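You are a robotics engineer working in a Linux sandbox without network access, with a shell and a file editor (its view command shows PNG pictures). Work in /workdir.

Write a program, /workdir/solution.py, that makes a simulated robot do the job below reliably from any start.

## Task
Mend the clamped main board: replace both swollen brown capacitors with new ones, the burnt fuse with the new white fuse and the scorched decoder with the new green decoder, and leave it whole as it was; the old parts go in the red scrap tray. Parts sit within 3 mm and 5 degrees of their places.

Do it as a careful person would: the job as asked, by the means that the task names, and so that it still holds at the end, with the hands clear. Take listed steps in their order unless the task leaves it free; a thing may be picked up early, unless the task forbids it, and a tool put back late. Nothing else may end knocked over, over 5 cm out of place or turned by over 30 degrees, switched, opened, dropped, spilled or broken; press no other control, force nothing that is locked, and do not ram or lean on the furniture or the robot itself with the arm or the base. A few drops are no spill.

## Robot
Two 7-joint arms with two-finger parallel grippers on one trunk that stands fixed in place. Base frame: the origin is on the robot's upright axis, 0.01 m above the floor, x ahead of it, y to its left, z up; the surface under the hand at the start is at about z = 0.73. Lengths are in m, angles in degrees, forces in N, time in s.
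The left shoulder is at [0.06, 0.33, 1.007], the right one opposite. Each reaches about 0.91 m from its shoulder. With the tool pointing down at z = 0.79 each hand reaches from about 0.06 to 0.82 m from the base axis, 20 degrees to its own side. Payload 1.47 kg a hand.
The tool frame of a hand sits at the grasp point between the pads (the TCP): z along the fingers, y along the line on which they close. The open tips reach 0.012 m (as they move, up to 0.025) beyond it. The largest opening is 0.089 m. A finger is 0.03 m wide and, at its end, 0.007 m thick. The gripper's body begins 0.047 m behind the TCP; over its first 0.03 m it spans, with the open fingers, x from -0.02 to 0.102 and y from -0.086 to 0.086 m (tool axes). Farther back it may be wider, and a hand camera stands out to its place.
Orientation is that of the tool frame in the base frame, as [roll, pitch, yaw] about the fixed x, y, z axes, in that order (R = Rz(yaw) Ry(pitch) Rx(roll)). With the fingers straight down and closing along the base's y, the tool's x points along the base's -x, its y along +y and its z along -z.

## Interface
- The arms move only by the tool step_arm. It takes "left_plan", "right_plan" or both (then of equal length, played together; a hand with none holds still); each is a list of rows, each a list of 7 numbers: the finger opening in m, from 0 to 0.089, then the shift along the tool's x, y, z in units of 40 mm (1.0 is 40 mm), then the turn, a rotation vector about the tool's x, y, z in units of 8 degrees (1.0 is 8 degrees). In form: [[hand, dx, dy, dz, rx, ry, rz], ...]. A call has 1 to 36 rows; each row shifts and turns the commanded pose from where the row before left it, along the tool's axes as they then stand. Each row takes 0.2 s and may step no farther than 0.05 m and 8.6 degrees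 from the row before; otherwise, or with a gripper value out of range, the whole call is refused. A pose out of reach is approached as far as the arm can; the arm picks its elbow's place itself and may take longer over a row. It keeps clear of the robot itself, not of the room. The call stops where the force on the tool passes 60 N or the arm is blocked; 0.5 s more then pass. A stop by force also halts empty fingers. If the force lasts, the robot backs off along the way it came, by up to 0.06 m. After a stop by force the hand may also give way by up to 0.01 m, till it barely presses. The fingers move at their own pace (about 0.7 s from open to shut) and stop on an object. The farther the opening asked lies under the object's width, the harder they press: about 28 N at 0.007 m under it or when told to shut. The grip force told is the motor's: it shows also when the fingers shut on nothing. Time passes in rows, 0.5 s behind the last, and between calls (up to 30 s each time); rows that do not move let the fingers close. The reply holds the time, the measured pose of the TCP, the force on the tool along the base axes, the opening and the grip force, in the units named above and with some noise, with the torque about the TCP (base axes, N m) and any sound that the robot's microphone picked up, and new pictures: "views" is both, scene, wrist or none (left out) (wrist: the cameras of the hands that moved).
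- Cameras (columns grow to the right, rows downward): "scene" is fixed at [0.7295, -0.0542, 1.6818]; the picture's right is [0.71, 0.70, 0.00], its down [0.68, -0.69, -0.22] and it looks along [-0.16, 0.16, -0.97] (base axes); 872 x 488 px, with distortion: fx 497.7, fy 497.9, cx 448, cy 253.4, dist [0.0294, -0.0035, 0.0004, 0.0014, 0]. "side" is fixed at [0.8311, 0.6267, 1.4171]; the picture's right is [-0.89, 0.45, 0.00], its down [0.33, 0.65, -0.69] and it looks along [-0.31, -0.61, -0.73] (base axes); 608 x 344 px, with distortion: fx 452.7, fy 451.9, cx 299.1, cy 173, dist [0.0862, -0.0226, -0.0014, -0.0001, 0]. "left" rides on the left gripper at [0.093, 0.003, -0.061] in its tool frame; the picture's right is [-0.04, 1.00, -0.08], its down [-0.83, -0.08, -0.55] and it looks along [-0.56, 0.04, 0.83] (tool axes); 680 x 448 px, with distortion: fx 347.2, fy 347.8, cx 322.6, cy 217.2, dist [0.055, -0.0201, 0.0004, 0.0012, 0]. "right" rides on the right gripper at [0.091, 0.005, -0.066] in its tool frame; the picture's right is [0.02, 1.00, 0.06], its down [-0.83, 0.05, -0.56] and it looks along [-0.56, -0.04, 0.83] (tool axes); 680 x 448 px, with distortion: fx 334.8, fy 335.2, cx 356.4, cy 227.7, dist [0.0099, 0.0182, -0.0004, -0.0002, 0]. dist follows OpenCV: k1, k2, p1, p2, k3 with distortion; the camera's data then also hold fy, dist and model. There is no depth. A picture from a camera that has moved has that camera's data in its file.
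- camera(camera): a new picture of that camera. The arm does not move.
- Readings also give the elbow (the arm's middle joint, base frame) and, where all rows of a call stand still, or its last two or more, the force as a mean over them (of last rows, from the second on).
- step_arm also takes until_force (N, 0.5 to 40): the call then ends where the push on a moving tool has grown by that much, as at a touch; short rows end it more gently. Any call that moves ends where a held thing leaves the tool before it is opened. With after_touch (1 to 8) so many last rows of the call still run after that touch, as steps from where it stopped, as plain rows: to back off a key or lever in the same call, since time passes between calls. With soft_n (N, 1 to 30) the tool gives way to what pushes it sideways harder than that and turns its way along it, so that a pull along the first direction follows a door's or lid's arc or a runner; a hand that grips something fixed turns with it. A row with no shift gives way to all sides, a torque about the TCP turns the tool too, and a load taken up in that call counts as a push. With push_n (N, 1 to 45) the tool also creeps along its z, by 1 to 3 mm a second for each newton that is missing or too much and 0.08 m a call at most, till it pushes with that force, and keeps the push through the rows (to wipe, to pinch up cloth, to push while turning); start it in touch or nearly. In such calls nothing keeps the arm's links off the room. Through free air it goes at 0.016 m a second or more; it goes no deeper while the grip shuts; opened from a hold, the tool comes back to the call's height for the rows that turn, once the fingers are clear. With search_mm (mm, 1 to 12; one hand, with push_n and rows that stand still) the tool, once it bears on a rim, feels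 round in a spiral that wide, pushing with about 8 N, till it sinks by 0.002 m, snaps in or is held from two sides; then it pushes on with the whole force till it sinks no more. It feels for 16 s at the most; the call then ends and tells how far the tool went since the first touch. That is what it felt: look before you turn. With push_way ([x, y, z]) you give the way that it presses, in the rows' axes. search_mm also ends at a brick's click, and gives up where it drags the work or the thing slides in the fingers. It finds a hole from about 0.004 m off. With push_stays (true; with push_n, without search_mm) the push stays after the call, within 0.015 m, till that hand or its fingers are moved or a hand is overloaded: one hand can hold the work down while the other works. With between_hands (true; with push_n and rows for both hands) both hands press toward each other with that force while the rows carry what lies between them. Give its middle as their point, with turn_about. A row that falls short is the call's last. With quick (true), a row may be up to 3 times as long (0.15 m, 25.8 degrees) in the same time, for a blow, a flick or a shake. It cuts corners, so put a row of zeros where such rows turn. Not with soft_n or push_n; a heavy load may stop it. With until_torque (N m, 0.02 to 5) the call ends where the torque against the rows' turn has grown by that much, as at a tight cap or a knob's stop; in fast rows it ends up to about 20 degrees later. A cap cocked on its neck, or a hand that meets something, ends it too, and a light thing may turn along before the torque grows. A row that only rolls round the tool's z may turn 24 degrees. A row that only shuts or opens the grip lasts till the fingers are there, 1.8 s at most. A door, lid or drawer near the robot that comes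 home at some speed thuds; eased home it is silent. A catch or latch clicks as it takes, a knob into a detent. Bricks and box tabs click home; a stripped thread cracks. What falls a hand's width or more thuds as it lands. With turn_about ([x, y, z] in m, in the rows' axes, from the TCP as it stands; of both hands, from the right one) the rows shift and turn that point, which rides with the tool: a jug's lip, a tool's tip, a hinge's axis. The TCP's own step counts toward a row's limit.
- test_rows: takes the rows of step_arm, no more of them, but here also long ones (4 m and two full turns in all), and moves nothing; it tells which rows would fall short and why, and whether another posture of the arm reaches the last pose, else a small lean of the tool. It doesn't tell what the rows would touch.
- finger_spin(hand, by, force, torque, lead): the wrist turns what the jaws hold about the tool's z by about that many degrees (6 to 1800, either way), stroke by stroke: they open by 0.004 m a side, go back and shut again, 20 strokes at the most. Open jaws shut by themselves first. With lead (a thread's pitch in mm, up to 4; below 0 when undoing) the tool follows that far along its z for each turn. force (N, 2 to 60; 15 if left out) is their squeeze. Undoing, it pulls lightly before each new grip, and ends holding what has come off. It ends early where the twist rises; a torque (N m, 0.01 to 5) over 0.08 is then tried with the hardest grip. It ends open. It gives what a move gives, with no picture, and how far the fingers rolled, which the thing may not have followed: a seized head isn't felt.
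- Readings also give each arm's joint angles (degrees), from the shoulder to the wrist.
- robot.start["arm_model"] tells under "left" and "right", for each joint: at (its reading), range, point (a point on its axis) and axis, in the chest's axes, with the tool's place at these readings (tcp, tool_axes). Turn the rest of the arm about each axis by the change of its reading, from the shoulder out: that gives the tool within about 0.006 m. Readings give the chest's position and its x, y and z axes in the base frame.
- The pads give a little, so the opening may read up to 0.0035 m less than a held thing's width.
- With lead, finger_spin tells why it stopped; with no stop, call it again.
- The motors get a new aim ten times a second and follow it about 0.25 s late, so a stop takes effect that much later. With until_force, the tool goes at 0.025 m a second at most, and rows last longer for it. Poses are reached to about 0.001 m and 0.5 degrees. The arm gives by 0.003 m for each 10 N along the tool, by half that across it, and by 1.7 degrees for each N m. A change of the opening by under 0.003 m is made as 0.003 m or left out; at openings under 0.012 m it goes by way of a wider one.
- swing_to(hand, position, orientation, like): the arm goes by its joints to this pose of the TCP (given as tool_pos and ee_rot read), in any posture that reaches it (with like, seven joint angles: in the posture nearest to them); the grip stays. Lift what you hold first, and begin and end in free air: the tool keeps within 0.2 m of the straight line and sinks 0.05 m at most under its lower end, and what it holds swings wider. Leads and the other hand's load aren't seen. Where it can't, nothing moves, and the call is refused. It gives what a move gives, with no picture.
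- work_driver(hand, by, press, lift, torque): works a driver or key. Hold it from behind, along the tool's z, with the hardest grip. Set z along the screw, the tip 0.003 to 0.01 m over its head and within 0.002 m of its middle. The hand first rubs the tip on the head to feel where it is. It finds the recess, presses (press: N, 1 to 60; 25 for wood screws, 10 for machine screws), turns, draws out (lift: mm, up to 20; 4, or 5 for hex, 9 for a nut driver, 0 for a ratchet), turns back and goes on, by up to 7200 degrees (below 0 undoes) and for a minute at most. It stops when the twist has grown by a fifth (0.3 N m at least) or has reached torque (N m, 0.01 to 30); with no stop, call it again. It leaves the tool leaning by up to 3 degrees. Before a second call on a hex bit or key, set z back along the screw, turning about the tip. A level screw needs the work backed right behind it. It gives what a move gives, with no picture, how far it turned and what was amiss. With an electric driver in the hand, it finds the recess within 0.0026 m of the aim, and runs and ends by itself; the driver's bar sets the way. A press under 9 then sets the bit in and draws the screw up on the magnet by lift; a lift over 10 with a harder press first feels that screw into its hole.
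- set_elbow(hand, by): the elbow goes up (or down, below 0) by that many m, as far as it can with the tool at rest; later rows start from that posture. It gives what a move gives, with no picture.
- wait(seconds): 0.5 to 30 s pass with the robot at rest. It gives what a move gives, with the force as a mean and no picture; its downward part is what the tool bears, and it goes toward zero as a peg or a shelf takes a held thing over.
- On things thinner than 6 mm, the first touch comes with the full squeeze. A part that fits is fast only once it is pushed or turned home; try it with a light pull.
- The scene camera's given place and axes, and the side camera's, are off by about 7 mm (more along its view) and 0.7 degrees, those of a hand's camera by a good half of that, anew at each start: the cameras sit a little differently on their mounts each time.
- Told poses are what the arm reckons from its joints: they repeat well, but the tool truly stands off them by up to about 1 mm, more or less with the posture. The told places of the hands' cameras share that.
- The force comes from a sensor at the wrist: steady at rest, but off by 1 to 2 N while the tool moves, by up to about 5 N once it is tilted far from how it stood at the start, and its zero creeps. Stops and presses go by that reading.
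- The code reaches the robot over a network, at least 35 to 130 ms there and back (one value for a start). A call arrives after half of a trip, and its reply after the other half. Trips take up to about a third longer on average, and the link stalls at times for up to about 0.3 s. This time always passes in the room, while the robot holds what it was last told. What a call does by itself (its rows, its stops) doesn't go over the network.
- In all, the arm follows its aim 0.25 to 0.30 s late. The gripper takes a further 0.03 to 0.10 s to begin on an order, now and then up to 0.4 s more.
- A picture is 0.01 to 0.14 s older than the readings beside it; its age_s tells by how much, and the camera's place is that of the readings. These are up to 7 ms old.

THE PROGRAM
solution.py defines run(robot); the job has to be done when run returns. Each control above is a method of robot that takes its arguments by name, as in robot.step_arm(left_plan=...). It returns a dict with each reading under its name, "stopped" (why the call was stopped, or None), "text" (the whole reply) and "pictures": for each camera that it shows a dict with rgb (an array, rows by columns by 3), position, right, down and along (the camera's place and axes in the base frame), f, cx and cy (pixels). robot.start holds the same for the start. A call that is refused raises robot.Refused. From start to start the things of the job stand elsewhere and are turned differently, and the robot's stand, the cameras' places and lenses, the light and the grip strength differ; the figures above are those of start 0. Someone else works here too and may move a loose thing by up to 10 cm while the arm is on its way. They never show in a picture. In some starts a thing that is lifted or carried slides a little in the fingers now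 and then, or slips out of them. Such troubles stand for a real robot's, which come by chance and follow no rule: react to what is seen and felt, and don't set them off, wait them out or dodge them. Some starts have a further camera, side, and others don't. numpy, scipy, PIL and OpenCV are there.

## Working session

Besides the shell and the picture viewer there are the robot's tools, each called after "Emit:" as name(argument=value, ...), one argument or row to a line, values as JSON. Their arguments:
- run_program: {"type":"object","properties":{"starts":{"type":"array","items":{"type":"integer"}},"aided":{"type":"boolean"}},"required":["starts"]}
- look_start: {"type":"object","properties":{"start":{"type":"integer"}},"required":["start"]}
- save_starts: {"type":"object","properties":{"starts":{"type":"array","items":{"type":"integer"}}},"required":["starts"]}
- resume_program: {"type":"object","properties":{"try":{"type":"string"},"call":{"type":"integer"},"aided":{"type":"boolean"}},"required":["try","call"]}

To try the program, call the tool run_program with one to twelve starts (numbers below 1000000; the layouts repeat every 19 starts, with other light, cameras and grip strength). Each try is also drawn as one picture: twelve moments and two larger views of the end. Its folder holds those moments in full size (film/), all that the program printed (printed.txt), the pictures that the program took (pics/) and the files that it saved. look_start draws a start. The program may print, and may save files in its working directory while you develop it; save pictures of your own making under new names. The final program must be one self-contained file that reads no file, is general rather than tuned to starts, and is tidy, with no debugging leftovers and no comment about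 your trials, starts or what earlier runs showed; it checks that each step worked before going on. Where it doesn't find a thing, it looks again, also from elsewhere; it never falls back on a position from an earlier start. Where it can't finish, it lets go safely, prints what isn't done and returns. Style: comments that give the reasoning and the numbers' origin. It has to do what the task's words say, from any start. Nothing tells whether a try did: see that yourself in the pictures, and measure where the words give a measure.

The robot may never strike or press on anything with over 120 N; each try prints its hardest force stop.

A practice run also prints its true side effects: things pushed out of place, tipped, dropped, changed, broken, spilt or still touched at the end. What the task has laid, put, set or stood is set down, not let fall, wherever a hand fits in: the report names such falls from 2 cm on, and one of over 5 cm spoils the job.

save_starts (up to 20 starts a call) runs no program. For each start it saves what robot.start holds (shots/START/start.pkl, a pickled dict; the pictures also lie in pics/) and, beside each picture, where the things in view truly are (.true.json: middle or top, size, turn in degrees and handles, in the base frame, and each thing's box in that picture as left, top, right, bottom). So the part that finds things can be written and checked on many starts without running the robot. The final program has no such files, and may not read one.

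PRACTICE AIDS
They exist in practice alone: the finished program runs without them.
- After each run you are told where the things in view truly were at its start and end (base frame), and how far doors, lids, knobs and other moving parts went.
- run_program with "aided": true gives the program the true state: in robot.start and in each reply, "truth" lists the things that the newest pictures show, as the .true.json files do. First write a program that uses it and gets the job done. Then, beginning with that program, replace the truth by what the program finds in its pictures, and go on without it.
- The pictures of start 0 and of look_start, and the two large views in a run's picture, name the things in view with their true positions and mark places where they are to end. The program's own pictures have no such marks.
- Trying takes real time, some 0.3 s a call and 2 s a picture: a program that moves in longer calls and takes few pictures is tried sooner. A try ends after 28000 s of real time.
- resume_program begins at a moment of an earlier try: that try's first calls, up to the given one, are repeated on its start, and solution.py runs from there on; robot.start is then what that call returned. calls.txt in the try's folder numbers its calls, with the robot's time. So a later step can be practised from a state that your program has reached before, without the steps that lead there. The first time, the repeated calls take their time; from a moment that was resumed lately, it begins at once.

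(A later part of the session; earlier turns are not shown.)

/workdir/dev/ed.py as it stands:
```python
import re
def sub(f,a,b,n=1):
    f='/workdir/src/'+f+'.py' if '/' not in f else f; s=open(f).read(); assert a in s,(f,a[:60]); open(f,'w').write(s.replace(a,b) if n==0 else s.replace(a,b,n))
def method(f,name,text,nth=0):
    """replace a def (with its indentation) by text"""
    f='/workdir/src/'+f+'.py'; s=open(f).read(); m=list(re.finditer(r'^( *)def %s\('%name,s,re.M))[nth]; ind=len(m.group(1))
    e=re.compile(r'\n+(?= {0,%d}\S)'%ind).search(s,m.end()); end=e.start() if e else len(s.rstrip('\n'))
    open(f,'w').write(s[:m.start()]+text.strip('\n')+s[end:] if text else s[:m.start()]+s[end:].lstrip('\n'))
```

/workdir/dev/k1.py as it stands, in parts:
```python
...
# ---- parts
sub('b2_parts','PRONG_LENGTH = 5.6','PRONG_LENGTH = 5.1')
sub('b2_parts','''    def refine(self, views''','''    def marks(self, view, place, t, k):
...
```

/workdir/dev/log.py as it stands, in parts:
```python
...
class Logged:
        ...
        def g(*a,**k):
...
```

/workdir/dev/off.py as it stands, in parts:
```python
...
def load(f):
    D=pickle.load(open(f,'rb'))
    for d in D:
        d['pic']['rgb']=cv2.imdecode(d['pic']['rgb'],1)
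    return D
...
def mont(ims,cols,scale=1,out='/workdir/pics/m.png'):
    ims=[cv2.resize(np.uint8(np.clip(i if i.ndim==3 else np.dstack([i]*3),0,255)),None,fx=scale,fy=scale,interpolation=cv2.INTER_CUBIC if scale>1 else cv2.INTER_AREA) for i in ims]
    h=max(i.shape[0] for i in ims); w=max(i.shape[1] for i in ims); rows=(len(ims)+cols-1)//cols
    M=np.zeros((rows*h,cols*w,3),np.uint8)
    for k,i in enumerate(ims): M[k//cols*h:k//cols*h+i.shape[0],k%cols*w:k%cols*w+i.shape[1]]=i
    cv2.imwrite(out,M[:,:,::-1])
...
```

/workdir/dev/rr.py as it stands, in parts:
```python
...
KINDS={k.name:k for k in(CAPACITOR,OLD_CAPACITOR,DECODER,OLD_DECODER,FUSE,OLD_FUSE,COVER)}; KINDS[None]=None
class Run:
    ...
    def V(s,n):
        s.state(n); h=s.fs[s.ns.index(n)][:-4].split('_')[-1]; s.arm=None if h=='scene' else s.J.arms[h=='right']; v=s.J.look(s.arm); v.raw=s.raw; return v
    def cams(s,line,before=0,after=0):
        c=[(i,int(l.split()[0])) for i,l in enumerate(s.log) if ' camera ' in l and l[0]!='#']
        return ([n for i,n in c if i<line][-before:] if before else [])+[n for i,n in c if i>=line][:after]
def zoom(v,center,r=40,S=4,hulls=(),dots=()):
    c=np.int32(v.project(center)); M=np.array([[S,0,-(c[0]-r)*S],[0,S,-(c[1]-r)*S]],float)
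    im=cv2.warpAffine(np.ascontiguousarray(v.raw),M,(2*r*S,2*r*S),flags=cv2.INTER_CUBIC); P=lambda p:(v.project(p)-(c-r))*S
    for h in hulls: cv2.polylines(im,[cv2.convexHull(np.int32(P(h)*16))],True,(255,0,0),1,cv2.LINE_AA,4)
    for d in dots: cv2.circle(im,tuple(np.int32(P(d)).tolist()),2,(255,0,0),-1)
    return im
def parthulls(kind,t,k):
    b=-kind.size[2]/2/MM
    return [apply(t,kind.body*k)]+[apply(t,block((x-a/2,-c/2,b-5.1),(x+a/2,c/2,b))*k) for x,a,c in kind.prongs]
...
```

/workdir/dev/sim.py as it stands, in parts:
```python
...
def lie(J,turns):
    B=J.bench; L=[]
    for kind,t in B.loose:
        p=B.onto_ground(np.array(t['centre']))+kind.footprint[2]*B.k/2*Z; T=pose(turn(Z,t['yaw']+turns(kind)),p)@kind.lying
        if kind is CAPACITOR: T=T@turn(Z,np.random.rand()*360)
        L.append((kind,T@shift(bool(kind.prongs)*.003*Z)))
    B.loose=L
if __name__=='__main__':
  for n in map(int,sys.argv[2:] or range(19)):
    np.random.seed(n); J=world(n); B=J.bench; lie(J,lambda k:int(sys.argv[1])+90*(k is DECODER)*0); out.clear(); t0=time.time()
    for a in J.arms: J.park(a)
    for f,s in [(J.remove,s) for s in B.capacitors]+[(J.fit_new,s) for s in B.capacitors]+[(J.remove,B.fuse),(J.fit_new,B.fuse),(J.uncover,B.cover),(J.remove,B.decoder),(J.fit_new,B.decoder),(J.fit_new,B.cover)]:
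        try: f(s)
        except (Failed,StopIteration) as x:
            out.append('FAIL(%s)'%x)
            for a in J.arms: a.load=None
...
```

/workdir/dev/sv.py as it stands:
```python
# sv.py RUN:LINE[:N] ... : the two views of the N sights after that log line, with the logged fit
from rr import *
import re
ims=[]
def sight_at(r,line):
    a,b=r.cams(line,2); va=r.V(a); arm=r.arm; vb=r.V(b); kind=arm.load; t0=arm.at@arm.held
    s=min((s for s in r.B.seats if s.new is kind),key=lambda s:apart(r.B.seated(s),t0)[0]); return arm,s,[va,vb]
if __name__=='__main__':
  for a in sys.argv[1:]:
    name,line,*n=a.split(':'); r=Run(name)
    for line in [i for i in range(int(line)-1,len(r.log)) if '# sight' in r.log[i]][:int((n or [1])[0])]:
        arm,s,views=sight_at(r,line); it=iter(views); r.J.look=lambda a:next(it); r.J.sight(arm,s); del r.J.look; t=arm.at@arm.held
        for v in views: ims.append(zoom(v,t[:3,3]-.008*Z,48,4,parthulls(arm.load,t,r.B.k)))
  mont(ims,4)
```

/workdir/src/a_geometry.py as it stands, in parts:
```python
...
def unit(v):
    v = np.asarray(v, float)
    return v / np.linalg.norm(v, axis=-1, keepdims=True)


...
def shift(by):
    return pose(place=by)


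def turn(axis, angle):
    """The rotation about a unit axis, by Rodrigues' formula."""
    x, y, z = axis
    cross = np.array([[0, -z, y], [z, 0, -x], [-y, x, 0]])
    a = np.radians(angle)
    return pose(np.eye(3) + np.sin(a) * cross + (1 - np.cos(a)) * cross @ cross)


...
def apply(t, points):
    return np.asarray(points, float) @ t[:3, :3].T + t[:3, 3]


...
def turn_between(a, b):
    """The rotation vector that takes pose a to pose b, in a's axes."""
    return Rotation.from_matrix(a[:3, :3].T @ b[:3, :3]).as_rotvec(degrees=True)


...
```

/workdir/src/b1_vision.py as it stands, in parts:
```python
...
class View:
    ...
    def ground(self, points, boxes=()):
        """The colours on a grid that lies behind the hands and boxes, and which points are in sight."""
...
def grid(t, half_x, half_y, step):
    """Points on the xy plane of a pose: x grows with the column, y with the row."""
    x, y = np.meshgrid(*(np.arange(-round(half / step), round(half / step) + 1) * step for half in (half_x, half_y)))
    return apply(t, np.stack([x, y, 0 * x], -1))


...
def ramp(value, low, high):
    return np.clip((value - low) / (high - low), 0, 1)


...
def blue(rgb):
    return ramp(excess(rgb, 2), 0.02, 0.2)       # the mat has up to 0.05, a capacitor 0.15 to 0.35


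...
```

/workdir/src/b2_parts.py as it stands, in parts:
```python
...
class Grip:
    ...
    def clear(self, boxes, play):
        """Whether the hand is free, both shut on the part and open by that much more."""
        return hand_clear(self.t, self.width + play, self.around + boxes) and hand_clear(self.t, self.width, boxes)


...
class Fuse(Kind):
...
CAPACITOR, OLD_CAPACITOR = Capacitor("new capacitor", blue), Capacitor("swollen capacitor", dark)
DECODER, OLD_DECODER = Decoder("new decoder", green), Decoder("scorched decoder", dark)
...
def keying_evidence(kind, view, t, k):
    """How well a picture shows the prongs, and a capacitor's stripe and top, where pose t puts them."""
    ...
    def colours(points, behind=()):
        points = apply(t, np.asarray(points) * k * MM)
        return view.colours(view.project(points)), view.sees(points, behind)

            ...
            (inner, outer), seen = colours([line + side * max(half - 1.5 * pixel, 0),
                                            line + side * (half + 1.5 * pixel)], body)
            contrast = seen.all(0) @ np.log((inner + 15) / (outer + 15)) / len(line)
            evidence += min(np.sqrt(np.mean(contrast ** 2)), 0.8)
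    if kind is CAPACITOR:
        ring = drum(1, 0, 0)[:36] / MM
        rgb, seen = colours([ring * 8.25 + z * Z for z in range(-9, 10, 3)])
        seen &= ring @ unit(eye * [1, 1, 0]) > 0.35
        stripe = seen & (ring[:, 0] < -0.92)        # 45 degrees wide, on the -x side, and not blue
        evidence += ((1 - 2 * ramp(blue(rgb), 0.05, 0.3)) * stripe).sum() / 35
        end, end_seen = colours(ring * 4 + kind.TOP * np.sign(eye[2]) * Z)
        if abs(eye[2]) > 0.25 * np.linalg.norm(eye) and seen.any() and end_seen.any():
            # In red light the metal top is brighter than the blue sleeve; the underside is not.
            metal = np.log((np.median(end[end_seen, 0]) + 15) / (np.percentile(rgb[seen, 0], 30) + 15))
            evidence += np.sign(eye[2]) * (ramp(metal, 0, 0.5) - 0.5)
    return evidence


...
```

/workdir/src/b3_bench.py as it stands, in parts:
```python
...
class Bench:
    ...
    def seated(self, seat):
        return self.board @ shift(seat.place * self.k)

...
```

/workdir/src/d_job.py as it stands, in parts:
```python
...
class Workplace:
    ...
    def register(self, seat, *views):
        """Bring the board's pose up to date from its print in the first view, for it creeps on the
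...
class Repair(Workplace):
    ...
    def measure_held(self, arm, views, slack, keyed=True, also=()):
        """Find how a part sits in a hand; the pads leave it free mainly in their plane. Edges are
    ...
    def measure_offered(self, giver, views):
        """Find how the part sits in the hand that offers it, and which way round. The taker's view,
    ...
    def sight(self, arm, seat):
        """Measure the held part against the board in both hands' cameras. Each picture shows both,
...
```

View /workdir/pics/m.png

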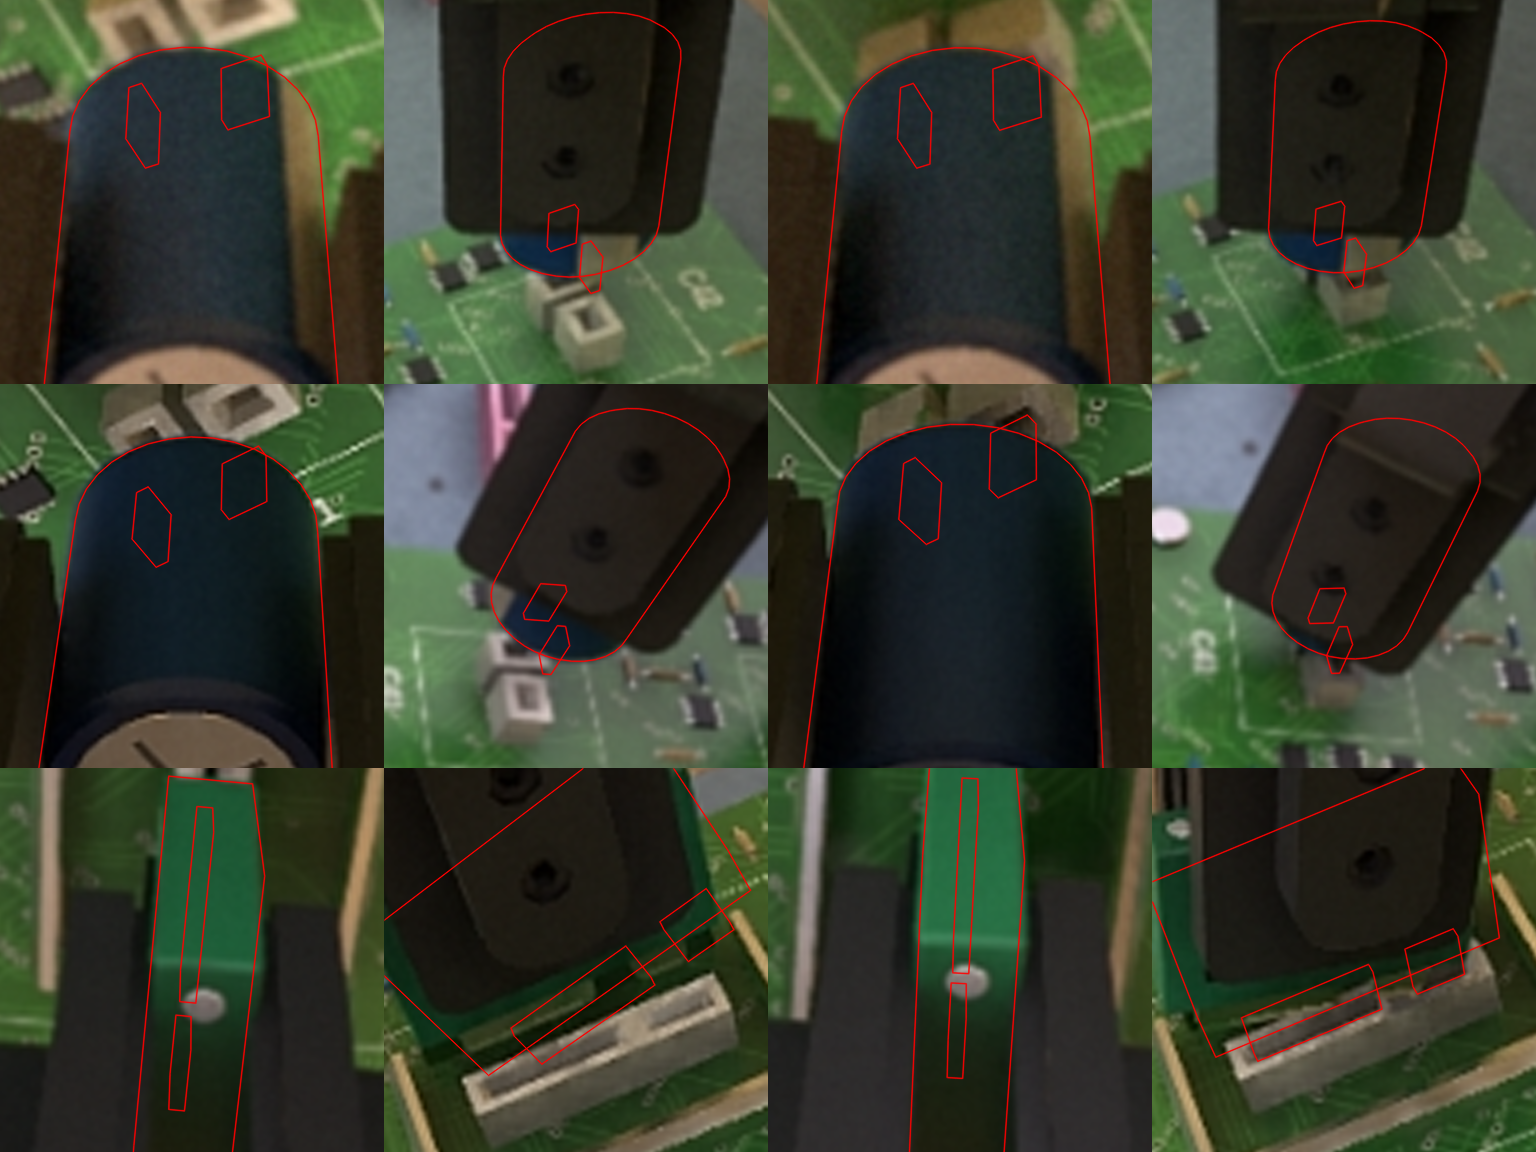

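```bash
cd /workdir/dev; cat > a7.py <<'E'
from sv import *
for name in sys.argv[1:]:
    r=Run(name); print(name)
    for line,l in enumerate(r.log):
        E=lambda kind,v,t:' '.join('%.1f'%keying_evidence(kind,v,t@turn(Z,a),r.B.k) for a in range(0,360,90 if kind.round else 180))
        if '>> set_in' in l: first=True
        if '# sight' in l and first:
            first=False; arm,s,views=sight_at(r,line)
            if not arm.load.prongs: continue
            it=iter(views); r.J.look=lambda a:next(it); r.J.sight(arm,s); del r.J.look
            print(' S',line,*['[%s]'%E(arm.load,v,arm.at@arm.held) for v in views])
        if '# measure_offered' in l:
            ns=r.cams(line,2)
            if ns[1]-ns[0]!=1: continue
            views=[r.V(ns[0])]; arm=r.arm; views+=[r.V(n) for n in ns[1:]]
            t=r.J.measure_offered(arm,views); print('  O',line,arm.name[0],arm.load.name.split()[-1][:3],*['[%s]'%E(arm.load,v,t) for v,t in zip(views,(arm.at@arm.held,t))],end='')
            if name.endswith('15'):
                for v,t in zip(views,(arm.at@arm.held,t)): ims.append(zoom(v,t[:3,3],64,3,parthulls(arm.load,t,r.B.k)))
if ims: mont(ims[:4],4)
E
python a7.py 020_start13 020_start14 020_start15 > /tmp/o1 & python a7.py 020_start16 020_start17 020_start18 > /tmp/o2; wait; cat /tmp/o1 /tmp/o2; cd ..; W=120 ./lg 020_start13 961 985 a | grep "#"
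```

```text
020_start13
  O 243 r cap [2.0 0.6 -0.2 0.8] [0.5 0.5 -0.2 -0.1] S 273 [0.5 0.5 1.3 0.2] [0.0 -0.1 -0.0 0.0]
  O 405 r cap [0.7 0.8 -0.4 0.8] [0.9 0.5 0.5 -0.1] S 436 [0.5 0.5 1.3 -0.0] [0.0 0.1 -0.1 0.0]
  O 521 l cap [2.3 0.7 1.2 0.4] [0.9 0.5 0.5 -0.5] S 553 [1.3 0.5 0.5 -0.5] [0.3 -0.1 0.0 0.0]
  O 949 l dec [1.1 0.1] [0.0 0.0] S 999 [0.0 0.0] [0.5 0.4]
  O 1374 l dec [1.2 0.4] [0.0 0.0] S 1422 [0.0 0.0] [0.2 0.1]
020_start14
  O 243 r cap [2.1 0.6 0.4 0.8] [0.5 0.5 -0.3 -0.1] S 272 [0.5 0.5 1.1 0.7] [0.0 -0.0 -0.1 0.0]
  O 370 l cap [2.0 1.2 1.3 0.7] [0.9 0.5 0.5 -0.0] S 400 [1.1 0.5 0.5 -0.4] [0.3 -0.2 0.0 0.0]
  O 800 r dec [2.9 0.9] [0.0 0.0] S 833 [0.0 0.0] [1.2 0.4]
020_start15
  O 340 r cap [2.4 0.6 2.2 -0.3] [0.5 0.5 0.6 -0.5] S 373 [0.5 0.5 1.1 1.1] [0.0 -0.0 0.3 0.0]
  O 488 r cap [1.4 0.7 0.2 0.6] [0.9 -0.2 0.5 0.5] S 519 [0.5 0.5 1.1 0.5] [0.0 -0.1 -0.1 0.0]
  O 631 r cap [2.3 0.7 1.2 0.3] [0.5 0.5 1.0 -0.2] S 660 [0.5 0.5 1.1 1.0] [0.1 -0.1 -0.1 0.0]
020_start16
  O 240 r cap [2.1 0.6 2.1 1.2] [1.5 -0.3 0.5 0.5] S 270 [0.5 0.5 1.0 0.2] [0.0 0.0 0.1 0.0]
  O 325 l cap [1.4 0.6 0.3 0.8] [1.1 0.5 0.5 -0.1] S 354 [1.1 0.5 0.5 -0.1] [0.3 -0.2 0.0 0.0]
  O 722 l dec [0.9 0.1] [0.0 0.0] S 752 [0.0 0.0] [1.0 0.4]
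020_start17
  O 248 l cap [1.8 1.2 1.0 0.7] [0.5 0.3 -0.5 0.5] S 285 [1.3 0.5 0.5 0.1] [0.4 -0.1 0.0 0.0]
  O 410 r cap [1.9 0.6 1.2 1.0] [0.5 0.5 -0.5 -0.1] S 442 [0.5 0.5 1.3 0.9] [0.1 -0.1 0.1 0.0]
  O 813 l dec [1.0 0.6] [0.0 0.0] S 847 [0.0 0.0] [1.6 0.6]
020_start18
  O 250 r cap [2.1 1.1 1.7 0.6] [0.5 0.5 -0.1 -0.2] S 279 [0.5 0.5 1.0 -0.2] [0.1 -0.0 0.2 0.0]
  O 363 l cap [1.1 0.8 0.9 0.6] [1.3 0.5 0.5 0.2] S 392 [1.1 0.5 0.5 -0.3] [0.3 -0.1 0.0 0.0]
  O 859 l dec [1.6 0.6] [0.0 0.0] S 890 [0.0 0.0] [0.8 0.4]
961:# >> set_in (right seat:decoder)
967:# fit register [0.2 -0.1 -0.4 -0.1 0 0.1] 0.94
968:# register T([601.6 -29.5 770.6] [0 0 -85]) 1.2836
971:# settle [0 0.2 -0.1] [0.1 0 0]
977:# fit register [-0.1 0 0.2 0 0 0] 1.00
978:# fit register [0.3 -0.2 0.3 0 0.2 0] 1.00
979:# register T([602.1 -29.3 770.6] [0 0 -85]) 1.2836
980:# fit measure_held [0.4 0 3.4 0.1 -0.6 0.4 0 0 0] 0.58
981:# fit measure_held [0.4 0 3.4 0.1 -0.6 0.4 0 0 0] 0.69
982:# fit measure_held [0.4 -0.3 3.8 3.8 0.2 1.5 0 0 0] 0.70
983:# fit measure_held [0.4 0 6.7 -0.3 -0.6 0.5 0 0 0] 0.55
984:# fit measure_held [0.4 0 0.3 0.6 -0.6 0.3 0 0 0] 0.65
985:# fit measure_held [0.4 0 0.3 0.6 -0.7 0.3 0 0 0] 0.64
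```

View /workdir/pics/m.png

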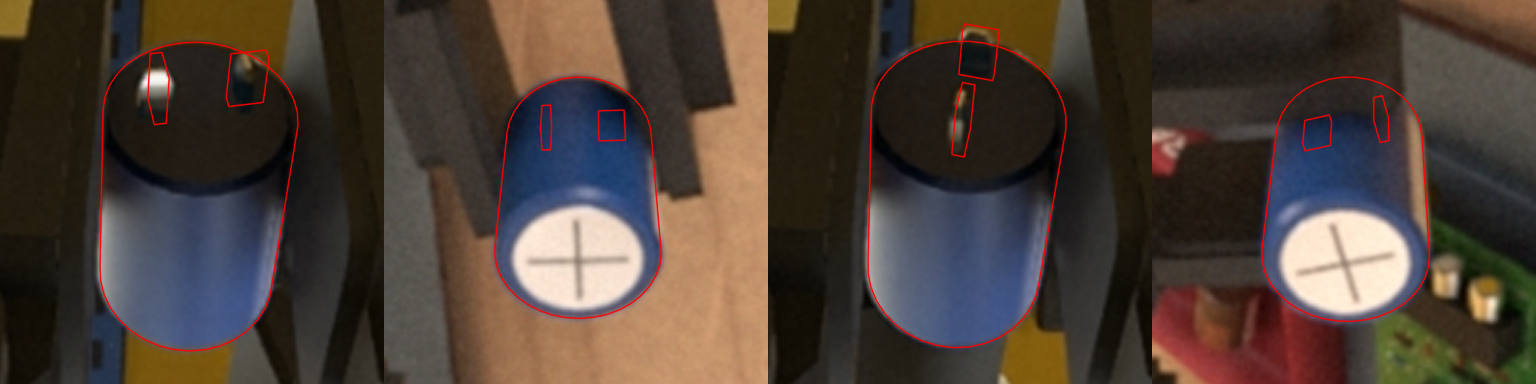

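```bash
cd /workdir/dev; cat > /tmp/e1.py <<'E'
import sys; sys.path.insert(0,'/workdir/dev')
from ed import *
sub('b2_parts','''        stripe = seen & (ring[:, 0] < -0.92)        # 45 degrees wide, on the -x side, and not blue
        evidence += ((1 - 2 * ramp(blue(rgb), 0.05, 0.3)) * stripe).sum() / 35
''','')
sub('b2_parts','''    if kind is CAPACITOR:
        ring =''','''    if kind is CAPACITOR:
        # The pale stripe lies on the -x side and is 45 degrees wide. Unlike glare, it has sharp borders.
        for side in (-1, 1):
            outs = np.array([turn(Z, 180 + side * angle)[:3, 0] for angle in np.linspace(16.5, 28.5, 5)])
            lines = np.array([outs * 8.25 + z * Z for z in range(-9, 8, 2)])
            (inner, outer), seen = colours([lines - side * across * 1.2 * pixel, lines + side * across * 1.2 * pixel])
            seen = seen.all((0, 2))
            step = np.max(seen @ np.log((inner[..., 0] + 15) / (outer[..., 0] + 15))) / max(seen.sum(), 1)
            facing = outs[2] @ unit(eye * [1, 1, 0])
            evidence += ramp(facing, 0.3, 0.55) * ramp(seen.sum(), 0, 4) * (2 * ramp(step, 0.1, 0.4) - 1)
        ring =''')
E
python /tmp/e1.py; sed -i "s/if name.endswith('15'):/if arm.load is DECODER:/; s/if ims: mont(ims\[:4\],4)/if ims: mont(ims,4,out='\/tmp\/m%s.png'%name[-1])/" a7.py;  python a7.py 020_start13 020_start14 020_start15 > /tmp/o1 & python a7.py 020_start16 020_start17 020_start18 > /tmp/o2; wait; cat /tmp/o1 /tmp/o2 | grep -v dec; python -c "
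import cv2,numpy as np
a,b=cv2.imread('/tmp/m5.png'),cv2.imread('/tmp/m8.png'); cv2.imwrite('/workdir/pics/m.png',np.vstack([a[:384],np.hstack([a[384:,:768],b[384:,:768]]),b[:384]]))"
```

```text
020_start13
  O 243 r cap [2.0 0.6 -1.2 0.2] [0.5 0.5 -0.3 -1.5] S 273 [0.5 0.5 -0.5 -1.5] [0.0 -0.4 -1.0 0.0]
  O 405 r cap [0.9 -1.4 0.8 0.7] [0.5 0.5 -1.4 -0.5] S 436 [0.5 0.5 -0.5 -1.5] [0.0 0.5 -1.0 0.0]
  O 521 l cap [2.5 0.7 1.2 -1.3] [1.5 0.5 0.5 -1.5] S 553 [1.5 0.5 0.5 -1.5] [1.0 -0.5 0.0 0.0]
020_start14
  O 243 r cap [2.1 0.6 -1.0 -0.1] [0.5 0.5 -0.4 -1.5] S 272 [0.5 0.5 -0.5 -1.5] [0.0 0.2 -1.2 0.0]
  O 370 l cap [2.0 0.3 1.5 0.7] [1.5 0.5 0.5 -1.5] S 400 [1.5 0.5 0.5 -1.5] [1.2 -0.5 0.0 0.0]
020_start15
  O 340 r cap [2.2 -1.3 1.7 0.6] [1.0 -1.4 0.5 0.5] S 373 [0.5 0.5 1.5 -1.5] [0.0 -0.2 1.3 0.0]
  O 488 r cap [1.4 -0.0 -1.0 0.6] [1.5 -1.5 0.5 0.5] S 519 [0.5 0.5 -0.5 -1.5] [0.0 -0.6 -1.5 0.0]
  O 631 r cap [1.3 0.7 1.2 -0.2] [0.5 0.5 -0.2 -1.5] S 660 [0.5 0.5 -0.3 -1.5] [0.1 -0.8 -1.6 0.0]
020_start16
  O 240 r cap [2.1 0.6 -0.6 0.1] [1.7 -0.9 0.5 0.5] S 270 [0.5 0.5 -0.5 -1.5] [0.0 -0.5 -1.2 0.0]
  O 325 l cap [1.4 0.6 -0.8 0.7] [1.5 0.5 0.5 -1.5] S 354 [1.5 0.5 0.5 -1.5] [1.2 -0.8 0.0 0.0]
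020_start17
  O 248 l cap [1.8 0.0 0.8 0.7] [0.5 -0.4 -1.5 0.5] S 285 [1.5 0.5 0.5 -1.5] [1.5 -0.8 0.0 0.0]
  O 410 r cap [1.9 0.6 -0.3 -0.4] [0.5 0.5 -0.6 -0.9] S 442 [0.5 0.5 -0.5 -1.4] [0.1 -0.8 -1.3 0.0]
020_start18
  O 250 r cap [2.1 1.0 -0.3 0.6] [0.5 0.5 -0.2 -1.2] S 279 [0.5 0.5 -0.5 -1.5] [0.1 -0.5 -0.9 0.0]
  O 363 l cap [1.1 0.5 1.4 0.6] [1.5 0.5 0.5 -1.3] S 392 [1.5 0.5 0.5 -1.5] [1.3 -0.5 0.0 0.0]
```

View /workdir/pics/m.png

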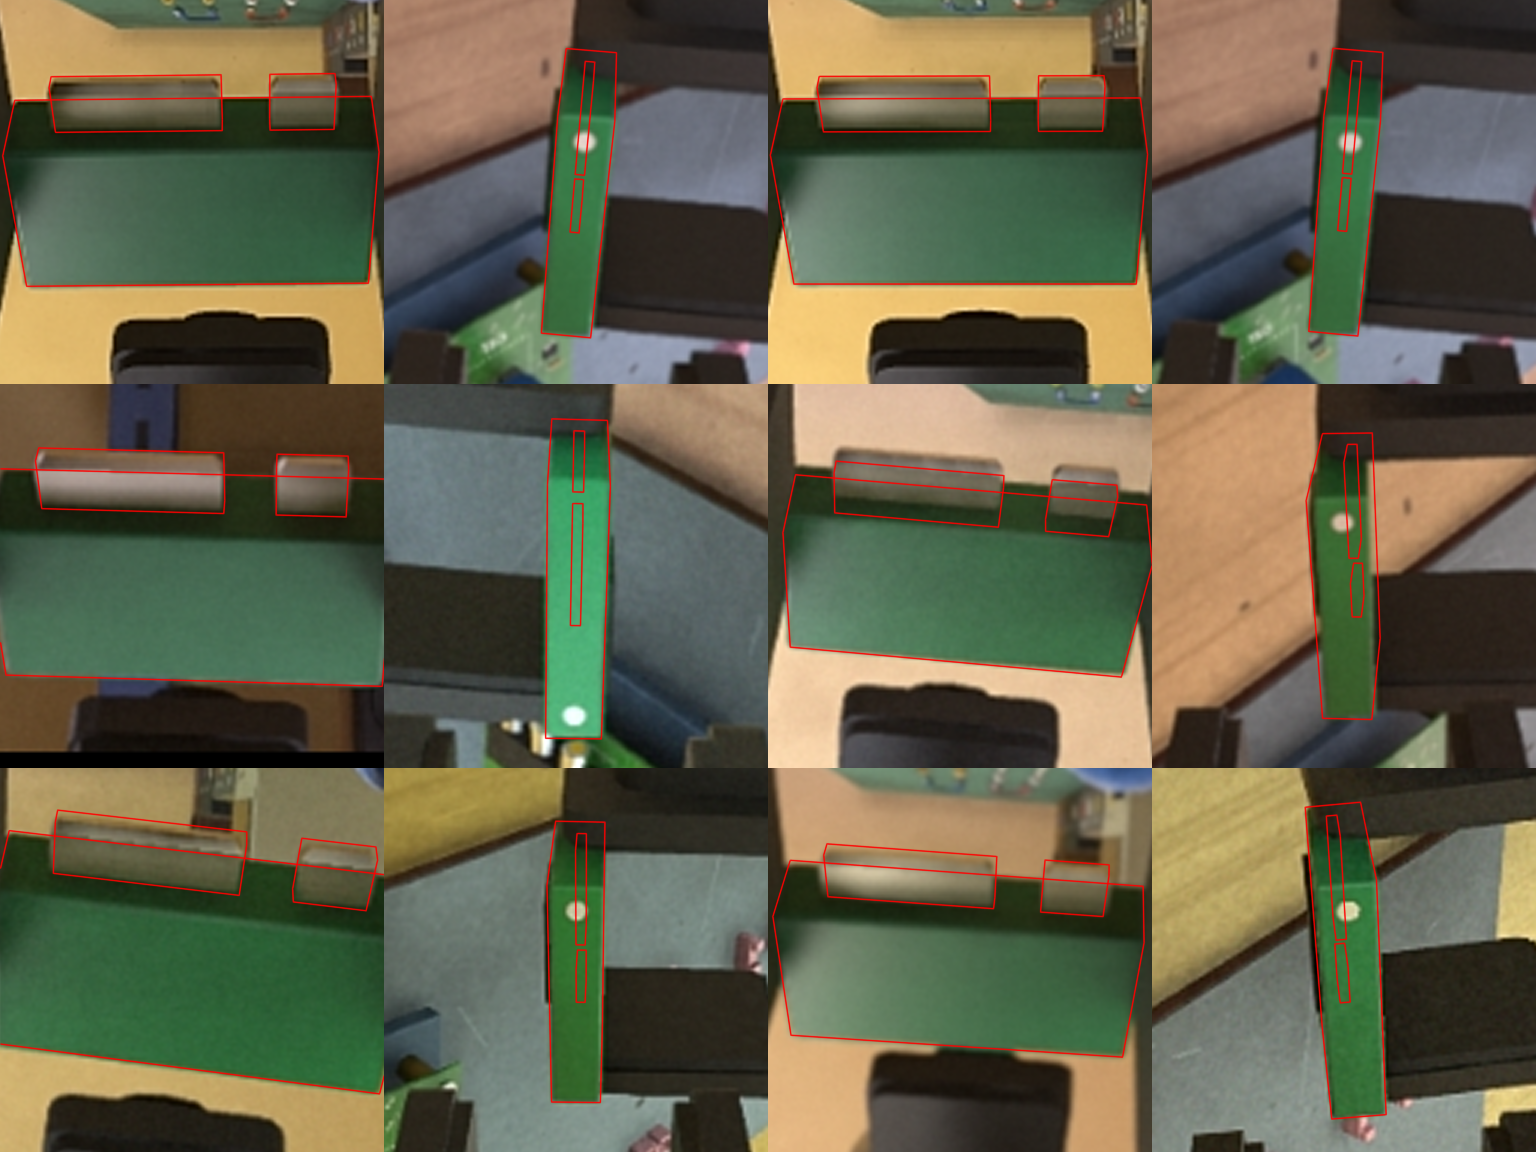

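```bash
cd /workdir/dev; cat > a8.py <<'E'
from sv import *
D=[]
for name in '020_start13 020_start14 020_start16 020_start17 020_start18 016_start11'.split():
    r=Run(name)
    for line,l in enumerate(r.log):
        if '>> set_in' in l: first=True
        if '# sight' in l and first:
            first=False; arm,s,views=sight_at(r,line); r.J.register(s,*views)
            D.append(dict(what='S',name=name[9:],line=line,kind=arm.load.name,at=arm.at,held=arm.held,k=r.B.k,views=views,width=arm.width,seated=r.B.seated(s)))
        if '# measure_offered' in l:
            ns=r.cams(line,2); ns=ns if ns[1]-ns[0]==1 else ns[1:]
            views=[r.V(ns[0])]; arm=r.arm; views+=[r.V(n) for n in ns[1:]]
            D.append(dict(what='O%d'%len(ns),name=name[9:],line=line,kind=arm.load.name,at=arm.at,held=arm.held,k=r.B.k,views=views,width=arm.width))
            if len(ns)==2 and arm.load is DECODER:
                t=r.J.measure_offered(arm,views); g=grid(shift([-.0115,0,.0084]),.003,.0025,.0001); w=views[1].ground(apply(t,g*r.B.k))[0][...,0]; m=w>(w.max()+np.median(w))/2
                print(g[m].mean(0)*1000,np.sqrt(m.sum()/np.pi)*.1)
pickle.dump(D,open('/tmp/held.pkl','wb'))
E
python a8.py; cat > a9.py <<'E'
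from sv import *
import off
_f=off.fit; S=[]
def ff(*a):
    r=_f(*a); S.append(int(r[1]*100)); return r
off.fit=ff
r=Run('020_start13'); arm=r.J.arms[0]
for d in pickle.load(open('/tmp/held.pkl','rb')):
    if d['what'] not in sys.argv[1].split(',') or sys.argv[2] not in d['kind']: continue
    S.clear(); arm.load=KINDS[d['kind']]; arm.at,arm.held,r.B.k=d['at'],d['held'],d['k']
    p=r.J.measure_held(arm,d['views'],.1 if d['what']=='S' else 1,d['what']!='O1')
    print(d['what'],d['name'],d['line'],(d['held'][:3,3]*1000).round(1),((arm.held-d['held'])[:3,3]*1000).round(1),(d['held'][:3,:3]@turn_between(d['held'],arm.held)).round(1),*S[:8],'max',max(S))
    for v,t in zip(d['views'],p or [arm.at@arm.held]*2): ims.append(zoom(v,t[:3,3],64,int(sys.argv[3]),parthulls(arm.load,t,r.B.k)[:1 if v is d['views'][0] and d['what']=='S' else 9],apply(arm.at@d['held'],arm.load.body[::max(1,len(arm.load.body)//8)]*r.B.k)))
mont(ims,12//int(sys.argv[3]))
E
python a9.py S dec 3
```

```text
[-12.18   0.06   8.4 ] 1.1198843474056308
[-12.03   0.02   8.4 ] 1.1479559785988718
[-12.02  -0.03   8.4 ] 1.1672044863118989
[-11.87   0.16   8.4 ] 1.1141851534268368
[-11.75   0.12   8.4 ] 1.0852403323135504
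[-12.3    0.79   8.4 ] 1.095458018781592
[-12.13   0.33   8.4 ] 1.1026984017500345
S 13 999 [-0.5  0.  22.9] [-1.6  0.   3.2] [ -0.2 -17.7   1. ] 58 69 69 55 64 64 71 66 max 79
S 13 1422 [ 0.5  0.  22.8] [ 0.3 -0.   3.4] [ 0.6 -0.4  0.4] 69 65 68 55 68 65 68 73 max 73
S 14 833 [ 0.   0.  23.2] [1.  0.1 2.6] [ 0.3 -0.5 -0.5] 40 60 23 48 93 max 93
S 16 752 [ 0.4  0.  23.1] [-0.1 -0.1  1.2] [ 0.1 -0.1  0.3] 90 max 90
S 17 847 [ 0.1  0.  22.2] [-0.8 -0.2  5.2] [1.2 1.  0.9] 53 67 39 51 88 max 88
S 18 890 [-0.3  0.  23. ] [ 0.8 -0.1 -0. ] [ 0.3 -0.4  0.2] 91 max 91
S 11 741 [-0.5  0.  22.5] [0.6 0.1 1. ] [ 1.  -0.2 -0.2] 80 60 49 52 69 69 90 max 90
```

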